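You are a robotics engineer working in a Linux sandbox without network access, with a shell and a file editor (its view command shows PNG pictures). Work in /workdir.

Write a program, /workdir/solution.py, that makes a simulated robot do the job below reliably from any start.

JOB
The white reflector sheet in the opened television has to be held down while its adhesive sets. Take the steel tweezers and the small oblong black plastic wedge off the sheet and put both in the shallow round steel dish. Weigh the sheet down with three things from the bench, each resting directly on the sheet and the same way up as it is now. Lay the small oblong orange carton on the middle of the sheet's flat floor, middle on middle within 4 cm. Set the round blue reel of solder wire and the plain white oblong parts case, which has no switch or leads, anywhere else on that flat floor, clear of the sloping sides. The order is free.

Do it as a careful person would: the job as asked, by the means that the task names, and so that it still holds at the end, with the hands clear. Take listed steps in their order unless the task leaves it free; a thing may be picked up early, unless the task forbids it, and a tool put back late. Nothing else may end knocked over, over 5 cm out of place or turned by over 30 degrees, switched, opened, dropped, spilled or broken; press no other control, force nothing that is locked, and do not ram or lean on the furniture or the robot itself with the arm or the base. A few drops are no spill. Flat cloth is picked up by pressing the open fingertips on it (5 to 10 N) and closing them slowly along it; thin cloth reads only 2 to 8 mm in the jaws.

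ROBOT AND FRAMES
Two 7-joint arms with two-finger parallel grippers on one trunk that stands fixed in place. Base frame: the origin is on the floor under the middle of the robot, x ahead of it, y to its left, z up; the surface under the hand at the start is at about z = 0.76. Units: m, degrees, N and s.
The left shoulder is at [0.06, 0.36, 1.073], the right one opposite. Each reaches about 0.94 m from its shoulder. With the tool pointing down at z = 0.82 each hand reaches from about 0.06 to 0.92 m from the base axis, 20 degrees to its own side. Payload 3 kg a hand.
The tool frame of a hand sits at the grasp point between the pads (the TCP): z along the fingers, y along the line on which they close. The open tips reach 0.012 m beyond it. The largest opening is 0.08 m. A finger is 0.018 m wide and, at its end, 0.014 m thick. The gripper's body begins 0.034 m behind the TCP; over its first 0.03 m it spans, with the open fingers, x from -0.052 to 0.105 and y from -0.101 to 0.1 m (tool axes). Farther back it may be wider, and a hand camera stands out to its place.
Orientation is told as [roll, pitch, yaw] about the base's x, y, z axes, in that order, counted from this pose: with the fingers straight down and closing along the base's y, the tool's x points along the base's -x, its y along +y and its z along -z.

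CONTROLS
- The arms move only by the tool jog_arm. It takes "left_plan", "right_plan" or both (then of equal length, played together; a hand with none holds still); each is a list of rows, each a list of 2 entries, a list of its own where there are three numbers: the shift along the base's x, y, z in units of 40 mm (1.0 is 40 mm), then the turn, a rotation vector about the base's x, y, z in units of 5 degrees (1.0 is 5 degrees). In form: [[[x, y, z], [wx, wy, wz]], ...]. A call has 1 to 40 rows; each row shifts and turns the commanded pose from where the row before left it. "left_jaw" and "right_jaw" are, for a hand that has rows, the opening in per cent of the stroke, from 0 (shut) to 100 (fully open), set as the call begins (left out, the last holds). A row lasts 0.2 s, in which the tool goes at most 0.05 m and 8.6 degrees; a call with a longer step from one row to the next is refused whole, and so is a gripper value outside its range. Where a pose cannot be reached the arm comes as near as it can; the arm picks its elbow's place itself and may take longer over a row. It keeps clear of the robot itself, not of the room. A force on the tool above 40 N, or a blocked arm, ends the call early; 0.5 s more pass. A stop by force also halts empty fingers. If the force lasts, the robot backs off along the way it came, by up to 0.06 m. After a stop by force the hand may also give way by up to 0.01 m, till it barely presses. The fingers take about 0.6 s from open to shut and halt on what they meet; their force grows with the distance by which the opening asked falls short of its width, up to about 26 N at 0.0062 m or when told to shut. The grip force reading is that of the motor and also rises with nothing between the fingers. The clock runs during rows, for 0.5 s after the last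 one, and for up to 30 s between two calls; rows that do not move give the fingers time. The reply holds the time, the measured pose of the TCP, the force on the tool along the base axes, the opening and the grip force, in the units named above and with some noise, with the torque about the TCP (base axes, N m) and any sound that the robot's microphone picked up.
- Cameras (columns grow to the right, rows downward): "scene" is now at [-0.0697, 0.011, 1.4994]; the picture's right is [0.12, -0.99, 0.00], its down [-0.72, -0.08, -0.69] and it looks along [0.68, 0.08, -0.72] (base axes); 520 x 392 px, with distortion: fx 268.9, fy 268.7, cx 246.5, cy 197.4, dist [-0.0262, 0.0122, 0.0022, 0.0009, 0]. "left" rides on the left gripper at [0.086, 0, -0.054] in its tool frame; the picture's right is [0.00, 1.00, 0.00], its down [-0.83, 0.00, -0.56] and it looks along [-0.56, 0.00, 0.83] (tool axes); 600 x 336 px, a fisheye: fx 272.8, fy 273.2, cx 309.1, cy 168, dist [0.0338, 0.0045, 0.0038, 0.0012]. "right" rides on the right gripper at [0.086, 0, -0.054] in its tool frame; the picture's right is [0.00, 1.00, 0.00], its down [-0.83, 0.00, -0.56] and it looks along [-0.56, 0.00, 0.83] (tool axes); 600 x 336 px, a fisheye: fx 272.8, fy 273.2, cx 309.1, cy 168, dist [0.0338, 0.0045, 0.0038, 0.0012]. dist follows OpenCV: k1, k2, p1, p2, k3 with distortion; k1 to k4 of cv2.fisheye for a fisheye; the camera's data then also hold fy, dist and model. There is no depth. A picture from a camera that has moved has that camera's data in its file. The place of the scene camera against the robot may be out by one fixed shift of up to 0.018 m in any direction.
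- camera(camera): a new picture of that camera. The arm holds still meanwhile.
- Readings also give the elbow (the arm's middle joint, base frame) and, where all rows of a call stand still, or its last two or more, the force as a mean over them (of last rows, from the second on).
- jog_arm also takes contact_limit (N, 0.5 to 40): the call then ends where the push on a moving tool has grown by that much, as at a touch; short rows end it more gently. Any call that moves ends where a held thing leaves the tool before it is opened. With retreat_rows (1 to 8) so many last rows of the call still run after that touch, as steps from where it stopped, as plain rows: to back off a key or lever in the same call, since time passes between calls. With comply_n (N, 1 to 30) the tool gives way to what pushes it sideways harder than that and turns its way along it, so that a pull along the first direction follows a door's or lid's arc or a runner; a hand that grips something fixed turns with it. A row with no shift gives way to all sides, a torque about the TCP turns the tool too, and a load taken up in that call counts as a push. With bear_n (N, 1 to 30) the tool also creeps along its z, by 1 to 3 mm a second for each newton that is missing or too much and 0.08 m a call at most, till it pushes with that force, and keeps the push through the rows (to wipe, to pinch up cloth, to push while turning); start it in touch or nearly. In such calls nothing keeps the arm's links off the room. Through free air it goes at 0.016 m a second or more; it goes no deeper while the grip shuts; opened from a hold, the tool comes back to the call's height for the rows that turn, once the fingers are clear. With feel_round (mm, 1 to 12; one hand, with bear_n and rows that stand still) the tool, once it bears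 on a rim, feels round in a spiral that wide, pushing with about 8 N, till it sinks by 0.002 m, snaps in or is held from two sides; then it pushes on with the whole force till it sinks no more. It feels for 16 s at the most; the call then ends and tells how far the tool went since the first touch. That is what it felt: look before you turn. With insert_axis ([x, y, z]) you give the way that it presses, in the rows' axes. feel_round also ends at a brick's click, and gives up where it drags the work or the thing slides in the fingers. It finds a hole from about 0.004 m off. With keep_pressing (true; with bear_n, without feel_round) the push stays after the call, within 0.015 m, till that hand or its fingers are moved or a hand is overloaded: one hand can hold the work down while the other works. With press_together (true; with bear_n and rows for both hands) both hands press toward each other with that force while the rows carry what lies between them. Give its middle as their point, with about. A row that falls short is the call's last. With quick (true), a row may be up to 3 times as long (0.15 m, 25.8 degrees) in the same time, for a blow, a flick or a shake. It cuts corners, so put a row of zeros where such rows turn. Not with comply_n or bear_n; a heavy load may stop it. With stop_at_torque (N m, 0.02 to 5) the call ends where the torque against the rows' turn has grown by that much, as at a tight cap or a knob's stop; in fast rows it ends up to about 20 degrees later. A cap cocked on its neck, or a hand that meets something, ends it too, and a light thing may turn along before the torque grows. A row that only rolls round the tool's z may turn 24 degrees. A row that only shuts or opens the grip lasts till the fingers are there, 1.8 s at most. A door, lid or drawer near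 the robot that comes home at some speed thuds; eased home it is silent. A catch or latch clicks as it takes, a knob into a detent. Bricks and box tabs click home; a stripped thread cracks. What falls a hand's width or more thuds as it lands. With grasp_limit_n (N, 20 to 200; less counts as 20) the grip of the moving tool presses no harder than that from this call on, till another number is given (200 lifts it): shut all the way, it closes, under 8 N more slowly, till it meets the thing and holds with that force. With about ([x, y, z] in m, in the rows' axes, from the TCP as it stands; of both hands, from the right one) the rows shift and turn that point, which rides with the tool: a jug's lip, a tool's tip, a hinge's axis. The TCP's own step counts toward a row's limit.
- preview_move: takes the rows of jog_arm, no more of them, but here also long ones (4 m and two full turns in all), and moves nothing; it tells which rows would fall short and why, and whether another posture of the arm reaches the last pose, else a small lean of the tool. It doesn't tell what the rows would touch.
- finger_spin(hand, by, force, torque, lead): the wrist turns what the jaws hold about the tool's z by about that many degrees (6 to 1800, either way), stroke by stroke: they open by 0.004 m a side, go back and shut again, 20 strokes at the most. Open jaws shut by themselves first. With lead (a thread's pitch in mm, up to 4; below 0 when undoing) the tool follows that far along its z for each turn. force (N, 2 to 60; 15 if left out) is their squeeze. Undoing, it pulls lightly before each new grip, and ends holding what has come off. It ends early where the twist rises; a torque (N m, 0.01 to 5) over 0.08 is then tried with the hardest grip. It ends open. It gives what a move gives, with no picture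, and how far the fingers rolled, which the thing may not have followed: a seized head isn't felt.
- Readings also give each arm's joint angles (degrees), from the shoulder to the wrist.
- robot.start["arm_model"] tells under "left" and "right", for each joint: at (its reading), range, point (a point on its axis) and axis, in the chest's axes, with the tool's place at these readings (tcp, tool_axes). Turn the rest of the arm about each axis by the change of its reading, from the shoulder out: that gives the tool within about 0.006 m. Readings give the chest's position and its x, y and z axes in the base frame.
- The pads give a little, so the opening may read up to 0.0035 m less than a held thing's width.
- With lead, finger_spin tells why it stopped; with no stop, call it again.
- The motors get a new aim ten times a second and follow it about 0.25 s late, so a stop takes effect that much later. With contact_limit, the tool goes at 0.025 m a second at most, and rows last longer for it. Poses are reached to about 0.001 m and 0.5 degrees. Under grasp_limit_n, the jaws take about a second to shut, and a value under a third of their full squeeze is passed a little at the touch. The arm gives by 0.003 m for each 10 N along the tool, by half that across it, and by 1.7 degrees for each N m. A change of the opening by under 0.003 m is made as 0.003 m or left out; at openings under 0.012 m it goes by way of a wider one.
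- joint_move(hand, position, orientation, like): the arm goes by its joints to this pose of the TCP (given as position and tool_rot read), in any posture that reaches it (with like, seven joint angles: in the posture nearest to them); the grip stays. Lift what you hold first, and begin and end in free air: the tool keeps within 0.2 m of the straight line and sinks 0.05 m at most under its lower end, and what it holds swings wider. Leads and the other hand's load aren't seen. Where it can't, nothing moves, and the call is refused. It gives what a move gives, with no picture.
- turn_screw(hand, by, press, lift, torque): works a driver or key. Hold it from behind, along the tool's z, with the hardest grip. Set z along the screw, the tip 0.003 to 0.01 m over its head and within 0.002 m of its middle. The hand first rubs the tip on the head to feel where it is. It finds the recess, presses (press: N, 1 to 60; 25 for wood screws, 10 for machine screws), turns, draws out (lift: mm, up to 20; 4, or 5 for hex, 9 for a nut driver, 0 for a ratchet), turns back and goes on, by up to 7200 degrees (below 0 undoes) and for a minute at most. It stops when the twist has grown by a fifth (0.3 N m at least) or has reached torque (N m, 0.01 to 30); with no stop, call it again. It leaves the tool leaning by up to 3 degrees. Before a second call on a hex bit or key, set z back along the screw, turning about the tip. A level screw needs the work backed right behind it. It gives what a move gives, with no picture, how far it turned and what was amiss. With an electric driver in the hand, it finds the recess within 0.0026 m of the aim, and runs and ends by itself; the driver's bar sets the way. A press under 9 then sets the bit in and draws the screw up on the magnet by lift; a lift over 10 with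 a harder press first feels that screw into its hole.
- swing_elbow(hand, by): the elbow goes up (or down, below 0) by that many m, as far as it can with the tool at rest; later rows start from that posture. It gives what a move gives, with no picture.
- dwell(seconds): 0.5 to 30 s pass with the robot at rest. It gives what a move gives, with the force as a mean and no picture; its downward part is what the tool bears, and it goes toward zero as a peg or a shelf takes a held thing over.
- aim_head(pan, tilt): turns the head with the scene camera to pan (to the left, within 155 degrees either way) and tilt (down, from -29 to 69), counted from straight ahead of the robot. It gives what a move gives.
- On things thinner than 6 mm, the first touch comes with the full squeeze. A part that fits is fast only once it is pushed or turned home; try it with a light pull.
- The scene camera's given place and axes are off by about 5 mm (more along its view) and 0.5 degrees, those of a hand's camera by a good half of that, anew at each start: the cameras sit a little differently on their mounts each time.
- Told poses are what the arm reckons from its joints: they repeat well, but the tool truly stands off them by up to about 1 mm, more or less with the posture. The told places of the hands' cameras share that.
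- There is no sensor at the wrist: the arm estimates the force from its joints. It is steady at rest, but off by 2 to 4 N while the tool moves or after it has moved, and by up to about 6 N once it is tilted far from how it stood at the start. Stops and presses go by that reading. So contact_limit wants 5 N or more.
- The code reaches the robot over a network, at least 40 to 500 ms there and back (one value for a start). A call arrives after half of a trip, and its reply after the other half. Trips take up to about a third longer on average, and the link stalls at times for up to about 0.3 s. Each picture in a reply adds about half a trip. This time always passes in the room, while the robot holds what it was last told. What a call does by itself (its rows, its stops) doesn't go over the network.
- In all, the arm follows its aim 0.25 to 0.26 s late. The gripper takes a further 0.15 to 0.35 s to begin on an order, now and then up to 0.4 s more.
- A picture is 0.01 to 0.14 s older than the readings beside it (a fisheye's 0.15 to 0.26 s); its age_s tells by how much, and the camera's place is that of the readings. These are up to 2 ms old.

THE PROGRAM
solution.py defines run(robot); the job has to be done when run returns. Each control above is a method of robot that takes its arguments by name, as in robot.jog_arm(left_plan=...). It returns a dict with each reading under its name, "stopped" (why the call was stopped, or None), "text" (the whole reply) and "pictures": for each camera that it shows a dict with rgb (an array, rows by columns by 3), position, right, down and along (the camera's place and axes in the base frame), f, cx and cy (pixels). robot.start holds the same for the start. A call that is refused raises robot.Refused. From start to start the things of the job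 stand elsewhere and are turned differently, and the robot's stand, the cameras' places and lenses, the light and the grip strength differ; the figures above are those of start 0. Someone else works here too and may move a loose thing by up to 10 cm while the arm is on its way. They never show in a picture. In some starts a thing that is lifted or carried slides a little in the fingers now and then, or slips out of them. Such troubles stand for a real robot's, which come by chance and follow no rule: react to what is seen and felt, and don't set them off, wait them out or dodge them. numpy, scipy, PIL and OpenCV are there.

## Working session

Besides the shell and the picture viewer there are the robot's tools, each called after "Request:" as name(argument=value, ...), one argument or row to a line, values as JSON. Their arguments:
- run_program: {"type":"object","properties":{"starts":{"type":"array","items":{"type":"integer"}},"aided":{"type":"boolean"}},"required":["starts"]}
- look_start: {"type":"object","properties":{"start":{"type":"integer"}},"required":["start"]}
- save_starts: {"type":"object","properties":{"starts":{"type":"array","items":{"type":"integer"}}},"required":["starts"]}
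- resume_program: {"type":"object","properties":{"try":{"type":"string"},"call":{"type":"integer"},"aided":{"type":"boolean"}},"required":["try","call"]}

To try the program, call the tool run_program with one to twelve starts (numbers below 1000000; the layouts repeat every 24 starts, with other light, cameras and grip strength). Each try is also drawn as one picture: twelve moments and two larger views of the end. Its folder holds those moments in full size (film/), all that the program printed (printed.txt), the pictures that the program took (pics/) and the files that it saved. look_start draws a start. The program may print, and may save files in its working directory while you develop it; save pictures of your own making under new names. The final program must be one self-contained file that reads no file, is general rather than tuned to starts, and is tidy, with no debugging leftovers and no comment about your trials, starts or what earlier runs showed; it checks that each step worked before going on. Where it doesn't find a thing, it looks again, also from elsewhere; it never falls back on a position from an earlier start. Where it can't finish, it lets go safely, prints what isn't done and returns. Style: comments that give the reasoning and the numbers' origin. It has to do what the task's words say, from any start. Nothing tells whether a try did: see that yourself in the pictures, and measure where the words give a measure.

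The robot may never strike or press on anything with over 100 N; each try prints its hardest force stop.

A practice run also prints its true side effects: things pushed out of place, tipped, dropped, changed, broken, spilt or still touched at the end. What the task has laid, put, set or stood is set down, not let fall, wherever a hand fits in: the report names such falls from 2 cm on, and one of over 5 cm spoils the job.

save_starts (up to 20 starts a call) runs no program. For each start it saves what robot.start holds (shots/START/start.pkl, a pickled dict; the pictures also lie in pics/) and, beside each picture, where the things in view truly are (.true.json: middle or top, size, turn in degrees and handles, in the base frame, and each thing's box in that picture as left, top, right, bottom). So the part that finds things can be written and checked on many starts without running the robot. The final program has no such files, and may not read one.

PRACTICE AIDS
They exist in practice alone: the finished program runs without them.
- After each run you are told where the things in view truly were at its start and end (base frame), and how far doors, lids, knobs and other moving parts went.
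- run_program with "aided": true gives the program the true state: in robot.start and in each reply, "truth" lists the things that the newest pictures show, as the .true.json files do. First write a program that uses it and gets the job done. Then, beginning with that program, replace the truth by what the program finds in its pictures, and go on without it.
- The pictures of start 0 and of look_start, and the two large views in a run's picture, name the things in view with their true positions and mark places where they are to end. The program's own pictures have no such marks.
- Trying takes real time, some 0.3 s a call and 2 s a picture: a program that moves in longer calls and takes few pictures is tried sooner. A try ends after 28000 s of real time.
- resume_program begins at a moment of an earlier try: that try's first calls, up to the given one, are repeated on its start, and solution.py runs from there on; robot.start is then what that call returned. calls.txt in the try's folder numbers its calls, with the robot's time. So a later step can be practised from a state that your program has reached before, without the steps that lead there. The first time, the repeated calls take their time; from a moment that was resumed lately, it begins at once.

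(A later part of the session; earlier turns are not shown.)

```bash
cd /workdir && cat src/e_job.py
```

```text
# -------------------------------------------------------------------- the job

# The views from the first four places cover the bench in reach. The others lie
# between and beside them, for what a finger or the television's frame has hidden.
LOOKOUTS = [(0.42, 0.27), (0.80, 0.22), (0.42, -0.27), (0.80, -0.22), (0.45, -0.60),
            (0.70, -0.55), (0.60, -0.30), (0.45, -0.02), (0.75, 0.02), (0.70, 0.55), (0.45, 0.60)]


class Job:
    def __init__(self, robot):
        self.robot = robot
        self.arms = [Arm(robot, "left"), Arm(robot, "right")]
        self.bench = None
        self.bare_way = None
        self.seen_from_elsewhere = None
        self.edge_before = 0.0      # how much of the sheet's edge showed from over the last grip

    # ---- looking

    def take_turn(self, arm):
        """Only one arm works at a time; the other waits at its side."""
        for other in self.arms:
            if other is not arm:
                other.park()

    def snap(self, arm):
        # The arm lags 0.25 s and the picture is as old again: stand still first.
        arm.play([STILL] * 2, arm.pose)
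        arm.check_hold()
        data = self.robot.camera(camera=arm.side)["pictures"][arm.side]
        if arm.white is None:
            first = Picture(data)
            arm.white, arm.offset = first.white, camera_offset(first, arm.measured_pose(), arm.opening)
        picture = Picture(data, arm.white, arm.offset)
        picture.hide_hand(arm.measured_pose(), arm.opening)
        return picture

    def view_from_above(self, xy, z=1.05, turn=0, arm=None):
        """A wide picture of the bench round xy, as a rule by the hand on that side."""
        arm = arm or min(self.arms, key=lambda a: a.radius(xy))
        self.take_turn(arm)
        heading = arm.heading(xy)
        radius = np.clip(arm.radius(xy), 0.36, 0.68)
        # The camera looks 34 degrees ahead of the fingers. Leaning them back
        # turns it downward, where there is no need to look farther out.
        back = 24 * float(ramp(arm.radius(xy), 0.70, 0.55))
        yaw = 0.4 * heading + turn
        arm.travel(arm.wound(Pose(arm.shoulder + radius * unit(heading), z, yaw, -back * unit(yaw))), OPEN)
        return self.snap(arm)

    def find_television(self):
        for arm in self.arms:
            arm.park()
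        for pan in (0, 30, -30, 60, -60):
            self.robot.aim_head(pan=pan, tilt=50)
            rough = find_sheet(Picture(self.robot.camera(camera="scene")["pictures"]["scene"]))
            if rough:
                # The head camera may be 0.03 off; a hand's is good to about 0.005 from there.
                sheet = fit_sheet(self.view_from_above(rough.xy, 1.12), rough)
                if sheet:
                    self.bench = Bench(sheet)
                    return
        raise Trouble("the television was not found")

    def survey(self, things):
        """Look over the bench and keep, for each thing, the place that fits best."""
        best = {}
        for count, xy in enumerate(LOOKOUTS):
            if count >= 4 and all(thing in best and best[thing].score > SURE for thing in things):
                break
            picture = self.view_from_above(np.array(xy))
            for thing in things:
                place = find_thing(picture, thing, self.bench, picture.aim(BENCH_Z), 0.40)
                if place and (thing not in best or place.score > best[thing].score):
                    best[thing] = place
        self.bench.at.update(best)

    def view_bare_way(self):
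        """Keep a picture of the stretch between floor and dish, to tell later what has fallen on it."""
        sheet, dish = self.bench.sheet, self.bench.at[DISH].xy
        middle = (dish + sheet.to_base(np.clip(sheet.to_local(dish), -FLOOR_HALF, FLOOR_HALF) * [1, 0.5])) / 2
        self.bare_way = middle, self.view_from_above(middle, 0.99)

    def view_way_again(self, thing):
        """Note what has changed on that stretch. The tweezers are bright enough to be told beyond it too."""
        middle, before = self.bare_way
        after = self.view_from_above(middle, 0.99)
        self.bench.changed = ground_changes(self.bench, before, after, float(thing is TWEEZERS))

    def note(self, thing, place):
        bench = self.bench
        if thing is DISH:       # what lies in the dish goes along with it
            for small in filter(bench.in_dish, SMALL):
                bench.at[small].xy = bench.at[small].xy + place.xy - bench.at[DISH].xy
        bench.at[thing] = bench.oriented(thing, place) if thing in TOPPLED.values() else place

    def note_astray(self, thing, arm):
        """The thing has left the hand somewhere on its way, and may lie anyhow under it."""
        for weight, toppled in TOPPLED.items():
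            if thing is toppled:
                del self.bench.at[toppled]
                thing = weight
        self.bench.at[thing] = Place(arm.pose.xy, arm.pose.yaw)
        self.bench.astray[thing] = arm.pose.xy

    def update(self, picture, thing, radius=0.13):
        """Look for the thing round its last place: someone may have moved it by 0.10."""
        last = self.bench.at[thing]
        place = find_thing(picture, thing, self.bench, last.xy, radius, SURE, last)
        if place:
            self.note(thing, place)
        return place is not None

    def check_not_toppled(self, picture, weight):
        """Raise Trouble, and note the place, if the picture shows the weight on its side."""
        last = self.bench.at.pop(weight)    # or its own last place would count as taken
        # Upright, a box fits one long edge of that shape and scores up to 0.5.
        place = find_thing(picture, TOPPLED[weight], self.bench, last.xy, 0.15, 0.55)
        if place:
            self.note(TOPPLED[weight], place)
            raise Trouble(f"the {weight.name} lies on its side")
        self.bench.at[weight] = last

    def look_around(self, thing, expected=False):
        """Look at the thing's last place from several sides, and with the other camera too.

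        A fair likeness counts at that place. Unless the thing is expected
        there, it also counts wherever two views agree on it.
        """
        xy = self.bench.at[thing].xy
        near, far = sorted(self.arms, key=lambda a: a.radius(xy))
        views = [(0.93, 0, near), (0.91, -60, near), (0.97, 50, near)]
        if far.radius(xy) < 0.85:
            views.append((0.93, 0, far))
        likely = [xy]
        for view in views:
            picture = self.view_from_above(xy, *view)
            if thing in WEIGHTS and thing in self.bench.astray and not expected:
                self.check_not_toppled(picture, thing)
            place = find_thing(picture, thing, self.bench, xy, 0.20)
            if place and (place.score > SURE or any(norm(place.xy - other) < 0.01 for other in likely)):
                self.note(thing, place)
                return True
            if place and not expected:
                likely.append(place.xy)
        return False

    def search(self, thing):
        """Find a thing again: lying flat round its last place, then lying anyhow, then all over the bench."""
        bench = self.bench
        if thing in bench.at:
            if thing not in bench.astray and self.look_around(thing):
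                return
            bench.astray.setdefault(thing, bench.at[thing].xy)
            if thing in SMALL:
                self.view_way_again(thing)
            if self.look_around(thing):
                return
            del bench.at[thing]
        self.survey([thing])
        if thing not in bench.at:
            raise Hopeless(f"the {thing.name} was not found")

    def edge_in_place(self, picture):
        """The share of the sheet's edge that the picture shows lying along the frame."""
        sheet = self.bench.sheet
        return sheet_scores(picture, np.array([[*sheet.xy, sheet.yaw, 1]]), (0.008, 0.012))[0]

    def still_there(self, picture, thing):
        """False if the thing has left its place; it is then found anew."""
        before = self.bench.at[thing]
        if self.update(picture, thing):
            return norm(self.bench.at[thing].xy - before.xy) < 0.02
        # Glare can hide from here what a look from elsewhere has just shown to be in place.
        if before is self.seen_from_elsewhere:
            return True
        self.search(thing)
        if norm(self.bench.at[thing].xy - before.xy) < 0.02:
            self.seen_from_elsewhere = self.bench.at[thing]
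        return False

    # ---- handling

    def draw_nearer(self, thing):
        """Slide a box that lies beyond upright reach nearer, with a fingertip on its top.

        Leaning the fingers outward gains up to 0.11 of reach.
        """
        bench = self.bench
        xy = bench.at[thing].xy
        # An arm that also reaches the floor's middle saves handing the thing over.
        arms = sorted(self.arms, key=lambda a: a.radius(xy)
                      - (0.1 if a.radius(bench.floor.xy) < UPRIGHT_REACH and a.radius(xy) < 0.88 else 0))
        arm = next((a for a in arms if drag_path(bench, a, thing)), None) if thing in WEIGHTS else None
        if arm is None:
            raise Trouble(f"the {thing.name} is out of reach")
        self.take_turn(arm)
        opening, poses = drag_path(bench, arm, thing)
        arm.travel(Pose(poses[-1].xy, 0.90, poses[-1].yaw, poses[-1].lean), OPEN)
        for clearance in (0.07, 0.035):
            arm.move(poses[0].at(poses[0].z + clearance))
            if not self.still_there(self.snap(arm), thing):
                return
            path = drag_path(bench, arm, thing)
            if path is None:
                return
            opening, poses = path
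        arm.move(poses[0].at(poses[0].z + 0.03), opening)
        if abs(arm.touch_down(poses[0], 0.006)) < 0.0055:
            # The stretched arm gives 0.0006 for each N: this makes about 7 N in
            # all, enough for the pad to keep its hold all the way.
            arm.nudge(-0.001)
            arm.slide_along(poses)
        arm.rise()
        arm.move(Pose(arm.shoulder + 0.76 * unit(arm.heading(arm.pose.xy)), 0.90, arm.pose.yaw), OPEN)
        bench.at[thing].xy = bench.at[thing].xy + (poses[-1].xy - poses[0].xy) / 2
        self.still_there(self.snap(arm), thing)

    def draw_clear(self, arm, thing, grip):
        """Slide a thing away from a wall that leaves one finger no room, with the fingertips on its top."""
        place, shift = self.bench.at[thing], clearing_shift(self.bench, thing, grip)
        # The rear fingertip goes on its middle line.
        aside = np.copysign(FINGER / 2, shift @ unit(grip.pose.yaw + 90)) * unit(grip.pose.yaw + 90)
        press = Pose(grip.pose.xy + aside, place.z + thing.height + TIP, grip.pose.yaw)
        arm.rise()
        arm.move(press.at(arm.pose.z), 0.0)
        if arm.touch_down(press, 0.005) < 0.004:
            if thing not in SMALL:
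                arm.nudge(-0.001)       # 3 N more, for the greater weight
            arm.slide_along([press, replace(press, xy=press.xy + shift)])
            place.xy = place.xy + shift / 2     # it may have followed all the way or not at all
        arm.rise()

    def choose(self, thing):
        """Arm and grip of the best transfer that the robot says it can follow."""
        for arm, grip, berth in transfers(self.bench, self.arms, thing)[:16]:
            self.take_turn(arm)
            arm.rise()
            above = grip.pose.overhead()
            if arm.can_follow([above, grip.pose, above, berth.pose.overhead(), berth.pose]):
                return arm, grip
        raise Trouble(f"no hand can get at the {thing.name}")

    def close_in(self, arm, thing, grip):
        """Lower the hand in two stages, correcting the grip by a look at each.

        The second look is from just over the thing, as it may be moved at any
        time. Returns None if it was.
        """
        arm.travel(grip.pose.overhead(), OPEN)
        for stage in range(2):
            picture = self.snap(arm)
            if stage == 0:
                self.edge_before = self.edge_in_place(picture)
            if not self.still_there(picture, thing):
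                return None
            grip = next((g for g in grips(self.bench, arm, thing) if abs(g.pose.yaw - grip.pose.yaw) < 25), None)
            if grip is None:
                return None
            # This move is not made by feel, so the tips stay over all that the open fingers could span.
            clear = float(self.bench.top(grip.pose.xy, [thing], OPEN / 2 + 0.03)) + TIP + 0.006
            arm.move(grip.pose.at(max(grip.pose.z + HOVER, clear)), grip.opening)
        return grip

    def approach(self, thing):
        """Bring a hand just over the thing, ready to take it."""
        for _ in range(8):
            if thing not in self.bench.at:
                self.search(thing)
            if self.bench.times_cramped(thing) > 2:
                raise Hopeless(f"something unseen keeps the fingers from the {thing.name}")
            if all(arm.radius(self.bench.at[thing].xy) > UPRIGHT_REACH for arm in self.arms):
                self.draw_nearer(thing)
                continue
            arm, grip = self.choose(thing)
            grip = self.close_in(arm, thing, grip)
            if grip is None:
                continue
            # The room is reckoned cautiously, and the last of the way down goes by feel.
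            if lack_of_room(self.bench, grip.pose, grip.opening, [thing]) < min(thing.height, 0.008):
                return arm, grip
            if thing in TOPPLED.values():       # drawn by its top, it would roll on to its face
                raise Hopeless(f"the {thing.name} lies too close to a wall for the fingers")
            self.draw_clear(arm, thing, grip)
        raise Trouble(f"the {thing.name} was never where the last look had shown it")

    def pick(self, arm, thing, grip):
        self.seen_from_elsewhere = None
        if arm.touch_down(grip.pose, 0.0, 7) > 0.007:
            self.bench.cramped.append(grip.pose.xy)
            raise Trouble(f"the fingers met something on their way down to the {thing.name}")
        arm.set_jaws(0.0)
        # The pads give, so the reading may be 0.0035 under the width.
        if not thing.width - 0.006 < arm.opening < thing.width + 0.005:
            arm.set_jaws(grip.opening)
            raise Trouble(f"the fingers did not shut on the {thing.name}")
        arm.held = thing
        arm.move(arm.pose.at(carry_z(self.bench, thing, arm.pose.xy)))
        upright = replace(arm.pose, lean=holding_lean(thing, grip.pose.yaw))
        if not arm.is_at(upright, 0.004, 4):
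            arm.move(upright)
        # Where the sheet bulges, the tips can pinch it. It is too light to feel, but then hides the frame.
        if (thing in SMALL and self.bench.within(SHEET_HALF, grip.pose.xy)
                and self.edge_in_place(self.snap(arm)) < 0.4 * self.edge_before - 0.02):
            arm.touch_down(grip.pose, 0.0)
            arm.release()
            self.bench.tip_gap += 0.001
            raise Trouble(f"the sheet came up with the {thing.name}; both were laid back")

    def carry(self, arm, thing, grip, blocked):
        """Bring the held thing over its berth. The dish gets a fresh look from there."""
        bench = self.bench
        relief = partial(carry_z, bench, thing)
        for _ in range(5):
            berth = next((b for b in varied(berths(bench, arm, thing, grip, blocked), 10)
                          if arm.can_follow([b.pose.overhead(), b.pose])), None)
            if berth is None:
                break
            end = berth.pose.overhead().at(relief(berth.pose.xy))
            corners = detour(bench, arm, thing, end)
            if corners and arm.can_follow([*corners, end, berth.pose]):
                arm.move(*corners, within=ROUGHLY, relief=relief)
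            arm.move(end, within=ROUGHLY, relief=relief)
            if DISH not in bench.at or bench.gap(DISH, berth.place.xy) > 0:
                return berth
            before = bench.at[DISH].xy
            seen = self.update(self.snap(arm), DISH)
            if not seen:        # from higher up, the fingers and their load hide less of it
                arm.move(Pose(arm.pose.xy, 0.96, arm.pose.yaw, -15 * unit(arm.pose.yaw)))
                seen = self.update(self.snap(arm), DISH, 0.20)
            if not seen:
                del bench.at[DISH]      # the thing is parked on the floor until the dish is found
            elif norm(bench.at[DISH].xy - before) < 0.02:
                for fresh in berths(bench, arm, thing, grip, blocked):
                    if abs(fresh.pose.yaw - berth.pose.yaw) < 15 and bench.gap(DISH, fresh.place.xy) < 0:
                        return fresh
        raise Trouble(f"no place for the {thing.name} is in reach")

    def put(self, arm, thing, grip):
        blocked = []
        for _ in range(3):
            berth = self.carry(arm, thing, grip, blocked)
            arm.move(berth.pose.at(berth.pose.z + 0.04))
            early = arm.touch_down(berth.pose.at(berth.pose.z + berth.short), 0.0 if berth.short else 0.002)
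            # A thing that slid in the fingers touches a little early. From 0.015
            # on, it stands on something else: every box and the rim are higher.
            if early < 0.015:
                arm.nudge(0.0008)
                arm.release()
                self.bench.at[thing] = berth.place
                self.bench.astray.pop(thing, None)
                arm.rise()
                return
            arm.rise()
            if thing not in SMALL:
                blocked.append(berth.place.xy)
        raise Trouble(f"something is in the way of the {thing.name}")

    def tip_upright(self, arm, toppled):
        """Push a weight that has just been set down on its side over onto its underside."""
        place, top = self.bench.at[toppled], top_side(toppled)
        # Pushed at 0.7 of its height, and upward as that point goes, it tips rather than slides. The
        # shut fingers begin 0.01 before its face and follow it to 45 degrees, where 33 are enough.
        start = Pose(place.to_base(0.038 * top), place.z + 0.7 * toppled.height + TIP, arm.pose.yaw)
        arm.move(start.at(CARRY_Z), 0.0)
        arm.touch_down(start, 0.0)
        arm.slide_along([start, Pose(place.to_base(-0.015 * top), start.z + 0.022, start.yaw)])
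        arm.rise()
        self.note_astray(toppled, arm)
        print(f"Note: the {toppled.name} was tipped back, against the way it seems to have fallen.")

    def confirm(self, arm, thing):
        """Look at what the hand has just set down."""
        arm.move(Pose(arm.pose.xy, CARRY_Z + 0.02, arm.pose.yaw), OPEN)
        picture = self.snap(arm)
        if self.bench.in_dish(thing):
            self.update(picture, DISH)
        self.check(picture, thing)

    def check(self, picture, thing):
        # White on white, the case can be lost on an overexposed camera. What was
        # felt to stand, and is seen nowhere else, stays where it was put.
        if not (self.update(picture, thing, 0.05) or self.look_around(thing, expected=True)):
            print(f"Note: no picture shows the {thing.name} just now.")

    def let_go(self, arm):
        """Set down whatever the hand holds, right where it is, and lift the hand clear."""
        if arm.held:
            thing, arm.held = arm.held, None
            arm.feel_to(arm.pose.at(BENCH_Z + TIP), 7, 0.003)
            arm.set_jaws(thing.release_opening)
            self.note_astray(thing, arm)
        arm.rise()

    def transfer(self, thing):
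        if thing in SMALL and DISH not in self.bench.at:
            self.search(DISH)
        if thing in SMALL and not self.bare_way:
            self.view_bare_way()
        if TOPPLED.get(thing) in self.bench.at:
            thing = TOPPLED[thing]
        elif thing in self.bench.astray:
            self.search(thing)
        arm, grip = self.approach(thing)
        try:
            self.pick(arm, thing, grip)
            self.put(arm, thing, grip)
        except Slipped:
            self.note_astray(thing, arm)
            raise
        if thing in TOPPLED.values():
            self.tip_upright(arm, thing)
        else:
            self.confirm(arm, thing)

    def settle(self, thing):
        """Move one thing until it has been set down, not dropped, and a look shows it where it belongs."""
        for _ in range(6):
            if thing not in self.undone():
                return
            try:
                self.transfer(thing)
            except (Trouble, self.robot.Refused) as trouble:
                print(f"Note: {trouble}.")
                for arm in self.arms:
                    self.let_go(arm)
                if isinstance(trouble, Hopeless):
                    return

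    def inspect(self):
        """Look at the work once more: later steps, or someone else, may have shifted it.

        The wedge is left out: the dish's wall keeps it in, and the tweezers may cover it.
        """
        for group in ((DISH, TWEEZERS), (REEL,), (CARTON,), (CASE,)):
            known = [thing for thing in group if thing in self.bench.at]
            if known:
                picture = self.view_from_above(self.bench.at[known[0]].xy, 0.90)
                for thing in known:
                    self.check(picture, thing)

    def undone(self):
        """What is not in its place, or only fell there."""
        bench = self.bench
        return [thing for thing in SMALL + WEIGHTS if not bench or not bench.is_done(thing) or thing in bench.astray]

    def work(self):
        self.find_television()
        self.survey(SMALL + WEIGHTS + (DISH,))
        for _ in range(2):
            # The sheet is cleared first, so that no weight comes to lie on a small thing.
            for thing in SMALL + WEIGHTS:
                self.settle(thing)
            self.inspect()
            if not self.undone():
                return

    def withdraw(self):
        for arm in self.arms:
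            try:
                self.let_go(arm)
                arm.park()
            except (Trouble, self.robot.Refused) as trouble:
                print(f"Note: {trouble}.")


def run(robot):
    job = Job(robot)
    try:
        job.work()
    except (Trouble, robot.Refused) as trouble:
        print(f"Stopped: {trouble}.")
    job.withdraw()
    undone = job.undone()
    if undone:
        print("Not done, or not seen in its place: " + ", ".join(thing.name for thing in undone) + ".")
    else:
        print("Done: tweezers and wedge are in the dish; carton, reel and case rest on the sheet.")
```

```bash
cd /workdir && cat src/a_model.py
```

```text
"""Clear the reflector sheet of an opened television and weigh it down.

The head camera finds the television and the hand cameras find everything
else, by fitting each thing's known outline and colour to a rectified picture.
Every thing then goes through one cycle: look from just above it, grip, carry
low, set down by touch, look again. What is not where it belongs after that
look (moved by someone, missed, slipped out) goes through the cycle anew.

Units are m, degrees and N, in the base frame. Sizes of things were measured on
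the things themselves; those of the robot come from its description.
"""
from copy import copy
from dataclasses import dataclass, field, replace
from functools import partial
from itertools import product

import cv2
import numpy as np
from scipy.optimize import linprog
from scipy.spatial.transform import Rotation

# ------------------------------------------------------------------ the bench

BENCH_Z = 0.761             # between the bare top (0.760) and the blanket (0.762)
FLOOR_Z = 0.772             # the sheet's flat floor
SHEET_EDGE_Z = 0.809        # where the sloping sides meet the black frame
FRAME_Z = 0.814             # top of that frame, the highest thing to cross
FLOOR_HALF = np.array([0.298, 0.122])   # half sizes, along and across the set
SHEET_HALF = np.array([0.349, 0.200])
FRAME_HALF = np.array([0.364, 0.211])
# Two rows of LED lenses stand through the floor, 0.088 to each side of its
# middle. Between them a thing rests on the sheet and on nothing else.
BAND_HALF = np.array([0.280, 0.070])
FLOOR_SHIFT = 0.005         # the near side is steeper, so the floor lies this much nearer

DISH_FLOOR_Z = 0.766
DISH_FLOOR_R, DISH_RIM_R = 0.039, 0.049     # its wall slopes from the one to the other
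# The tweezers are longer than the dish is wide. They lie in it with the joined
# end on its floor and the points over the rim: 0.020 of rise in 0.085.
TWEEZERS_PITCH = 14.0


class Trouble(Exception):
    """A step did not work out; the text says which."""


class Slipped(Trouble):
    """The fingers have lost what they held."""


class Hopeless(Trouble):
    """Trying once more would end the same way."""


def unit(angle):
    return np.array([np.cos(np.radians(angle)), np.sin(np.radians(angle))])


def bearing(vector):
    return float(np.degrees(np.arctan2(vector[1], vector[0])))


def norm(vector):
    return np.linalg.norm(vector, axis=-1)


def ramp(value, zero, one):
    """0 where value is at or beyond `zero`, 1 at or beyond `one`, linear between."""
    return np.clip((value - zero) / (one - zero), 0.0, 1.0)


def swing(lean):
    """The turn that raises a level direction; lean is that direction times degrees."""
    return Rotation.from_rotvec([lean[1], -lean[0], 0], degrees=True)


def oblong(length, width):
    return np.array([[1, 1], [-1, 1], [-1, -1], [1, -1]]) * [length / 2, width / 2]


def disc(diameter):
    return np.array([unit(a) for a in range(0, 360, 18)]) * diameter / 2


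def pointed(half_outline):
    """A whole outline from its left half, listed from the point to the blunt end."""
    half = np.array(half_outline)
    return np.vstack([half, half[:0:-1] * [1, -1]])


def edge_points(outline, piece, count):
    """The outline cut into pieces: count points on each, and each piece's outward normal."""
    points, normals = [], []
    for a, b in zip(outline, np.roll(outline, -1, axis=0)):
        pieces = int(np.ceil(norm(b - a) / piece))
        parts = (np.arange(pieces * count) + 0.5) / (pieces * count)
        points += list((a + np.outer(parts, b - a)).reshape(pieces, count, 2))
        normals += [unit(bearing(b - a) - 90)] * pieces
    return np.array(points), np.array(normals)


#COLOURS


@dataclass(eq=False)
class Thing:
    name: str
    outline: np.ndarray     # seen from above, counter-clockwise; the jaws close along its y
    height: float
    period: int             # the turn after which it looks the same; 0 if round
    colour: object
    faint: float            # a step in brightness below this share is no edge of it
    inner_edges: tuple = ()     # more (outline, height) that show from above

    @property
    def edges(self):
        return ((self.outline, self.height),) + self.inner_edges

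    @property
    def length(self):
        return float(np.ptp(self.outline[:, 0]))

    @property
    def width(self):
        return float(np.ptp(self.outline[:, 1]))

    @property
    def release_opening(self):
        """In the dish there is room for only 0.004 of play a side."""
        return self.width + (0.008 if self in SMALL else 0.024)


WEDGE = Thing("black wedge", oblong(0.032, 0.009), 0.008, 180, black, 0.07)
TWEEZERS = Thing("steel tweezers",
                 pointed([[0.0635, 0], [0.036, 0.004], [0.015, 0.005], [-0.0625, 0.0043]]),
                 0.005, 360, steel, 0.03)
CARTON = Thing("orange carton", oblong(0.110, 0.040), 0.026, 180, orange, 0.03)
REEL = Thing("reel of solder wire", disc(0.053), 0.026, 0, blue, 0.03)
CASE = Thing("white parts case", oblong(0.118, 0.049), 0.029, 180, white, 0.015)
DISH = Thing("steel dish", disc(0.103), 0.024, 0, steel, 0.015,
             ((disc(2 * DISH_FLOOR_R), DISH_FLOOR_Z - BENCH_Z),))
SMALL = (WEDGE, TWEEZERS)
# Far end, middle, near end: no weight is carried over another, and the sheet
# is held by the time the heavy reel comes down on it.
WEIGHTS = (CASE, CARTON, REEL)
# A weight that has fallen on its side is handled as a thing of that shape. The
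# reel is then taken across its flanges' rims, as one face may lie against a wall.
TOPPLED = {thing: replace(thing, name=f"toppled {thing.name}", height=thing.width, period=180, outline=outline)
           for thing, outline in ((CASE, oblong(CASE.length, CASE.height)),
                                  (CARTON, oblong(CARTON.length, CARTON.height)),
                                  (REEL, oblong(REEL.height, REEL.width)))}


def top_side(toppled):
    """The way that a toppled weight's top faces, in its own axes."""
    return unit(0 if toppled is TOPPLED[REEL] else 90)


@dataclass
class Place:
    """Where something lies: the middle of its underside and the direction of its long axis."""
    xy: np.ndarray
    yaw: float = 0.0
    z: float = BENCH_Z
    lean: np.ndarray = field(default_factory=lambda: np.zeros(2))   # uphill, times degrees
    score: float = 0.0      # how well the picture agreed, 0 to 1

    @property
    def position(self):
        return np.append(self.xy, self.z)

    @property
    def axes(self):
        return np.array([unit(self.yaw), unit(self.yaw + 90)])

    def to_local(self, xy):
        return (xy - self.xy) @ self.axes.T

    def to_base(self, local):
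        return self.xy + np.asarray(local) @ self.axes

    def to_space(self, local, height=0.0):
        """Like to_base, but with the slant, and that high over the underside."""
        level = np.insert(np.asarray(local, float) @ self.axes, 2, height, axis=-1)
        return self.position + swing(self.lean).apply(level)

    def underside_z(self, xy):
        return self.z + (xy - self.xy) @ unit(bearing(self.lean)) * np.tan(np.radians(norm(self.lean)))


@dataclass
class Surface:
    """Something to lie on: its height at given points, and which of them it takes in."""
    z: object
    holds: object


def anywhere(xy):
    return True


def level(z, holds=anywhere):
    return Surface(lambda xy: z, holds)


class Bench:
    """What is known of the bench: the television and the things last seen."""

    def __init__(self, sheet):
        self.sheet = sheet
        self.at = {}
        self.astray = {}        # where a thing was lost, from the fingers or from sight, until it is set down
        self.changed = anywhere     # where the ground looks different since a small thing was lost
        self.cramped = []       # places where the open fingers did not get down
        self.tip_gap = 0.0012   # kept between fingertips and ground: what a pose may be off by

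    @property
    def floor(self):
        across = self.sheet.axes[1]
        away = across * np.sign(across[0])
        return Place(self.sheet.xy - FLOOR_SHIFT * away, self.sheet.yaw)

    def sheet_z(self, xy, margin=0.0):
        up_the_side = ramp(np.abs(self.sheet.to_local(xy)) + margin, FLOOR_HALF, SHEET_HALF).max(axis=-1)
        return FLOOR_Z + up_the_side * (SHEET_EDGE_Z - FLOOR_Z)

    def within(self, half, xy):
        return (np.abs(self.sheet.to_local(xy)) < half).all(axis=-1)

    def ground(self, xy, margin=0.0):
        """Height of bench or television under xy, the walls thickened by margin."""
        return np.where(self.within(SHEET_HALF - margin, xy), self.sheet_z(xy, margin),
                        np.where(self.within(FRAME_HALF + margin, xy), FRAME_Z, BENCH_Z))

    def frame_hides(self, thing, xy, eye):
        """Whether the television stands between a camera at eye and the thing on the bench at xy."""
        top = BENCH_Z + thing.height
        return self.within(FRAME_HALF + 0.005, xy + (eye[:2] - xy) * (FRAME_Z - top) / (eye[2] - top))

    def surfaces(self, thing, eye):
        """Where a camera at eye may see the thing lie flat."""
        def free(xy, but=SMALL if thing is DISH else ()):   # or part of the tweezers would pass for the wedge
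            return np.all([self.gap(other, xy) > 0.002 for other in self.at if other not in (thing, *but)], axis=0)

        def on_the_bench(xy):
            return (free(xy) & ~self.within(FRAME_HALF + min(thing.length, thing.width) / 2 - 0.005, xy)
                    & ~self.frame_hides(thing, xy, eye))

        def in_the_dish(xy):
            return free(xy, [DISH]) & (norm(xy - self.at[DISH].xy) < DISH_FLOOR_R - 0.006)

        found = []
        if thing not in SMALL or thing in self.astray:
            found.append(level(BENCH_Z, on_the_bench))
        if thing is not DISH:
            # The crease round the floor has the look of tweezers, a vent in the side that of the wedge.
            half = FLOOR_HALF + (0.01 if thing in self.astray or thing not in SMALL else -0.015)
            found.append(Surface(self.sheet_z, lambda xy: free(xy) & self.within(half, xy)))
        if thing is WEDGE and DISH in self.at:
            found.append(level(DISH_FLOOR_Z, in_the_dish))
        return found

    def gap(self, thing, xy, place=None):
        """Distance from xy to the thing's footprint, below 0 inside it."""
        local = (place or self.at[thing]).to_local(xy)
        if not thing.period:
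            return norm(local) - thing.width / 2
        return (np.abs(local) - [thing.length / 2, thing.width / 2]).max(axis=-1)

    def top(self, xy, ignore, margin=0.0):
        """Height of the highest that stands within margin of xy."""
        top = self.ground(xy, margin)
        for thing, place in self.at.items():
            if thing not in ignore:
                height = place.underside_z(xy) + thing.height
                if thing is DISH:
                    height = np.interp(norm(xy - place.xy) + margin, (DISH_FLOOR_R, DISH_RIM_R),
                                       (DISH_FLOOR_Z, BENCH_Z + DISH.height))
                top = np.where(self.gap(thing, xy) < margin, np.maximum(top, height), top)
        return top

    def headroom(self, points, ignore, margin=0.005):
        """Least height of the points over all else. A hand camera's wide view may be off by the margin."""
        return float((points[:, 2] - self.top(points[:, :2], ignore, margin)).min())

    def rest(self, thing, place):
        """The place with the height and slant at which the thing comes to rest there.

        That is the plane, of all those over what is under it, that lies lowest at its middle.
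        """
        rim = edge_points(thing.outline, 0.002, 1)[0][:, 0]
        for _ in range(2):      # the second time with the footprint shortened by the slant
            under = place.to_space(rim)[:, :2]
            terms = np.column_stack([under - place.xy, np.ones(len(under))])
            *slope, z = linprog([0, 0, 1], -terms, -self.top(under, [thing, WEDGE]), bounds=(None, None)).x
            steepness = min(np.degrees(np.arctan(norm(slope))), 45)     # beyond that it slides off
            place = replace(place, z=z, lean=unit(bearing(slope)) * steepness)
        return place

    def oriented(self, toppled, place):
        """Tell a toppled weight's top from its underside: it has tipped away from the edge that it fell on."""
        def ground_ahead(turned):
            line = turned.to_base(np.outer(np.arange(0.02, 0.09, 0.01), top_side(toppled)))
            return self.top(line, [toppled], 0.02).mean()

        return min(place, replace(place, yaw=place.yaw + 180), key=ground_ahead)

    def times_cramped(self, thing):
        return sum(norm(self.at[thing].xy - xy) < 0.02 for xy in self.cramped)

    def in_dish(self, thing):
        # The middle must be well inside the rim, or the tweezers would tip out over it.
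        return (thing in SMALL and thing in self.at and DISH in self.at
                and self.gap(DISH, self.at[thing].xy) < -0.008)

    def band_margin(self, thing, place):
        """How far the whole footprint keeps inside the free band of the floor."""
        return float((BAND_HALF - np.abs(self.floor.to_local(place.to_base(thing.outline)))).min())

    def is_done(self, thing):
        if thing not in self.at:
            return False
        if thing in SMALL:
            return bool(self.in_dish(thing))
        place = self.at[thing]
        off_middle = norm(place.xy - self.floor.xy)
        # The lenses begin 0.007 outside the band, which leaves 0.003 for measuring.
        if self.band_margin(thing, place) < -0.003 or place.z > FLOOR_Z + 0.002:
            return False
        if thing is CARTON:
            return bool(off_middle < 0.025)     # 0.04 is allowed; the rest is for measuring
        return self.is_done(CARTON) or bool(self.gap(thing, self.floor.xy) > CARTON.length / 2)
```

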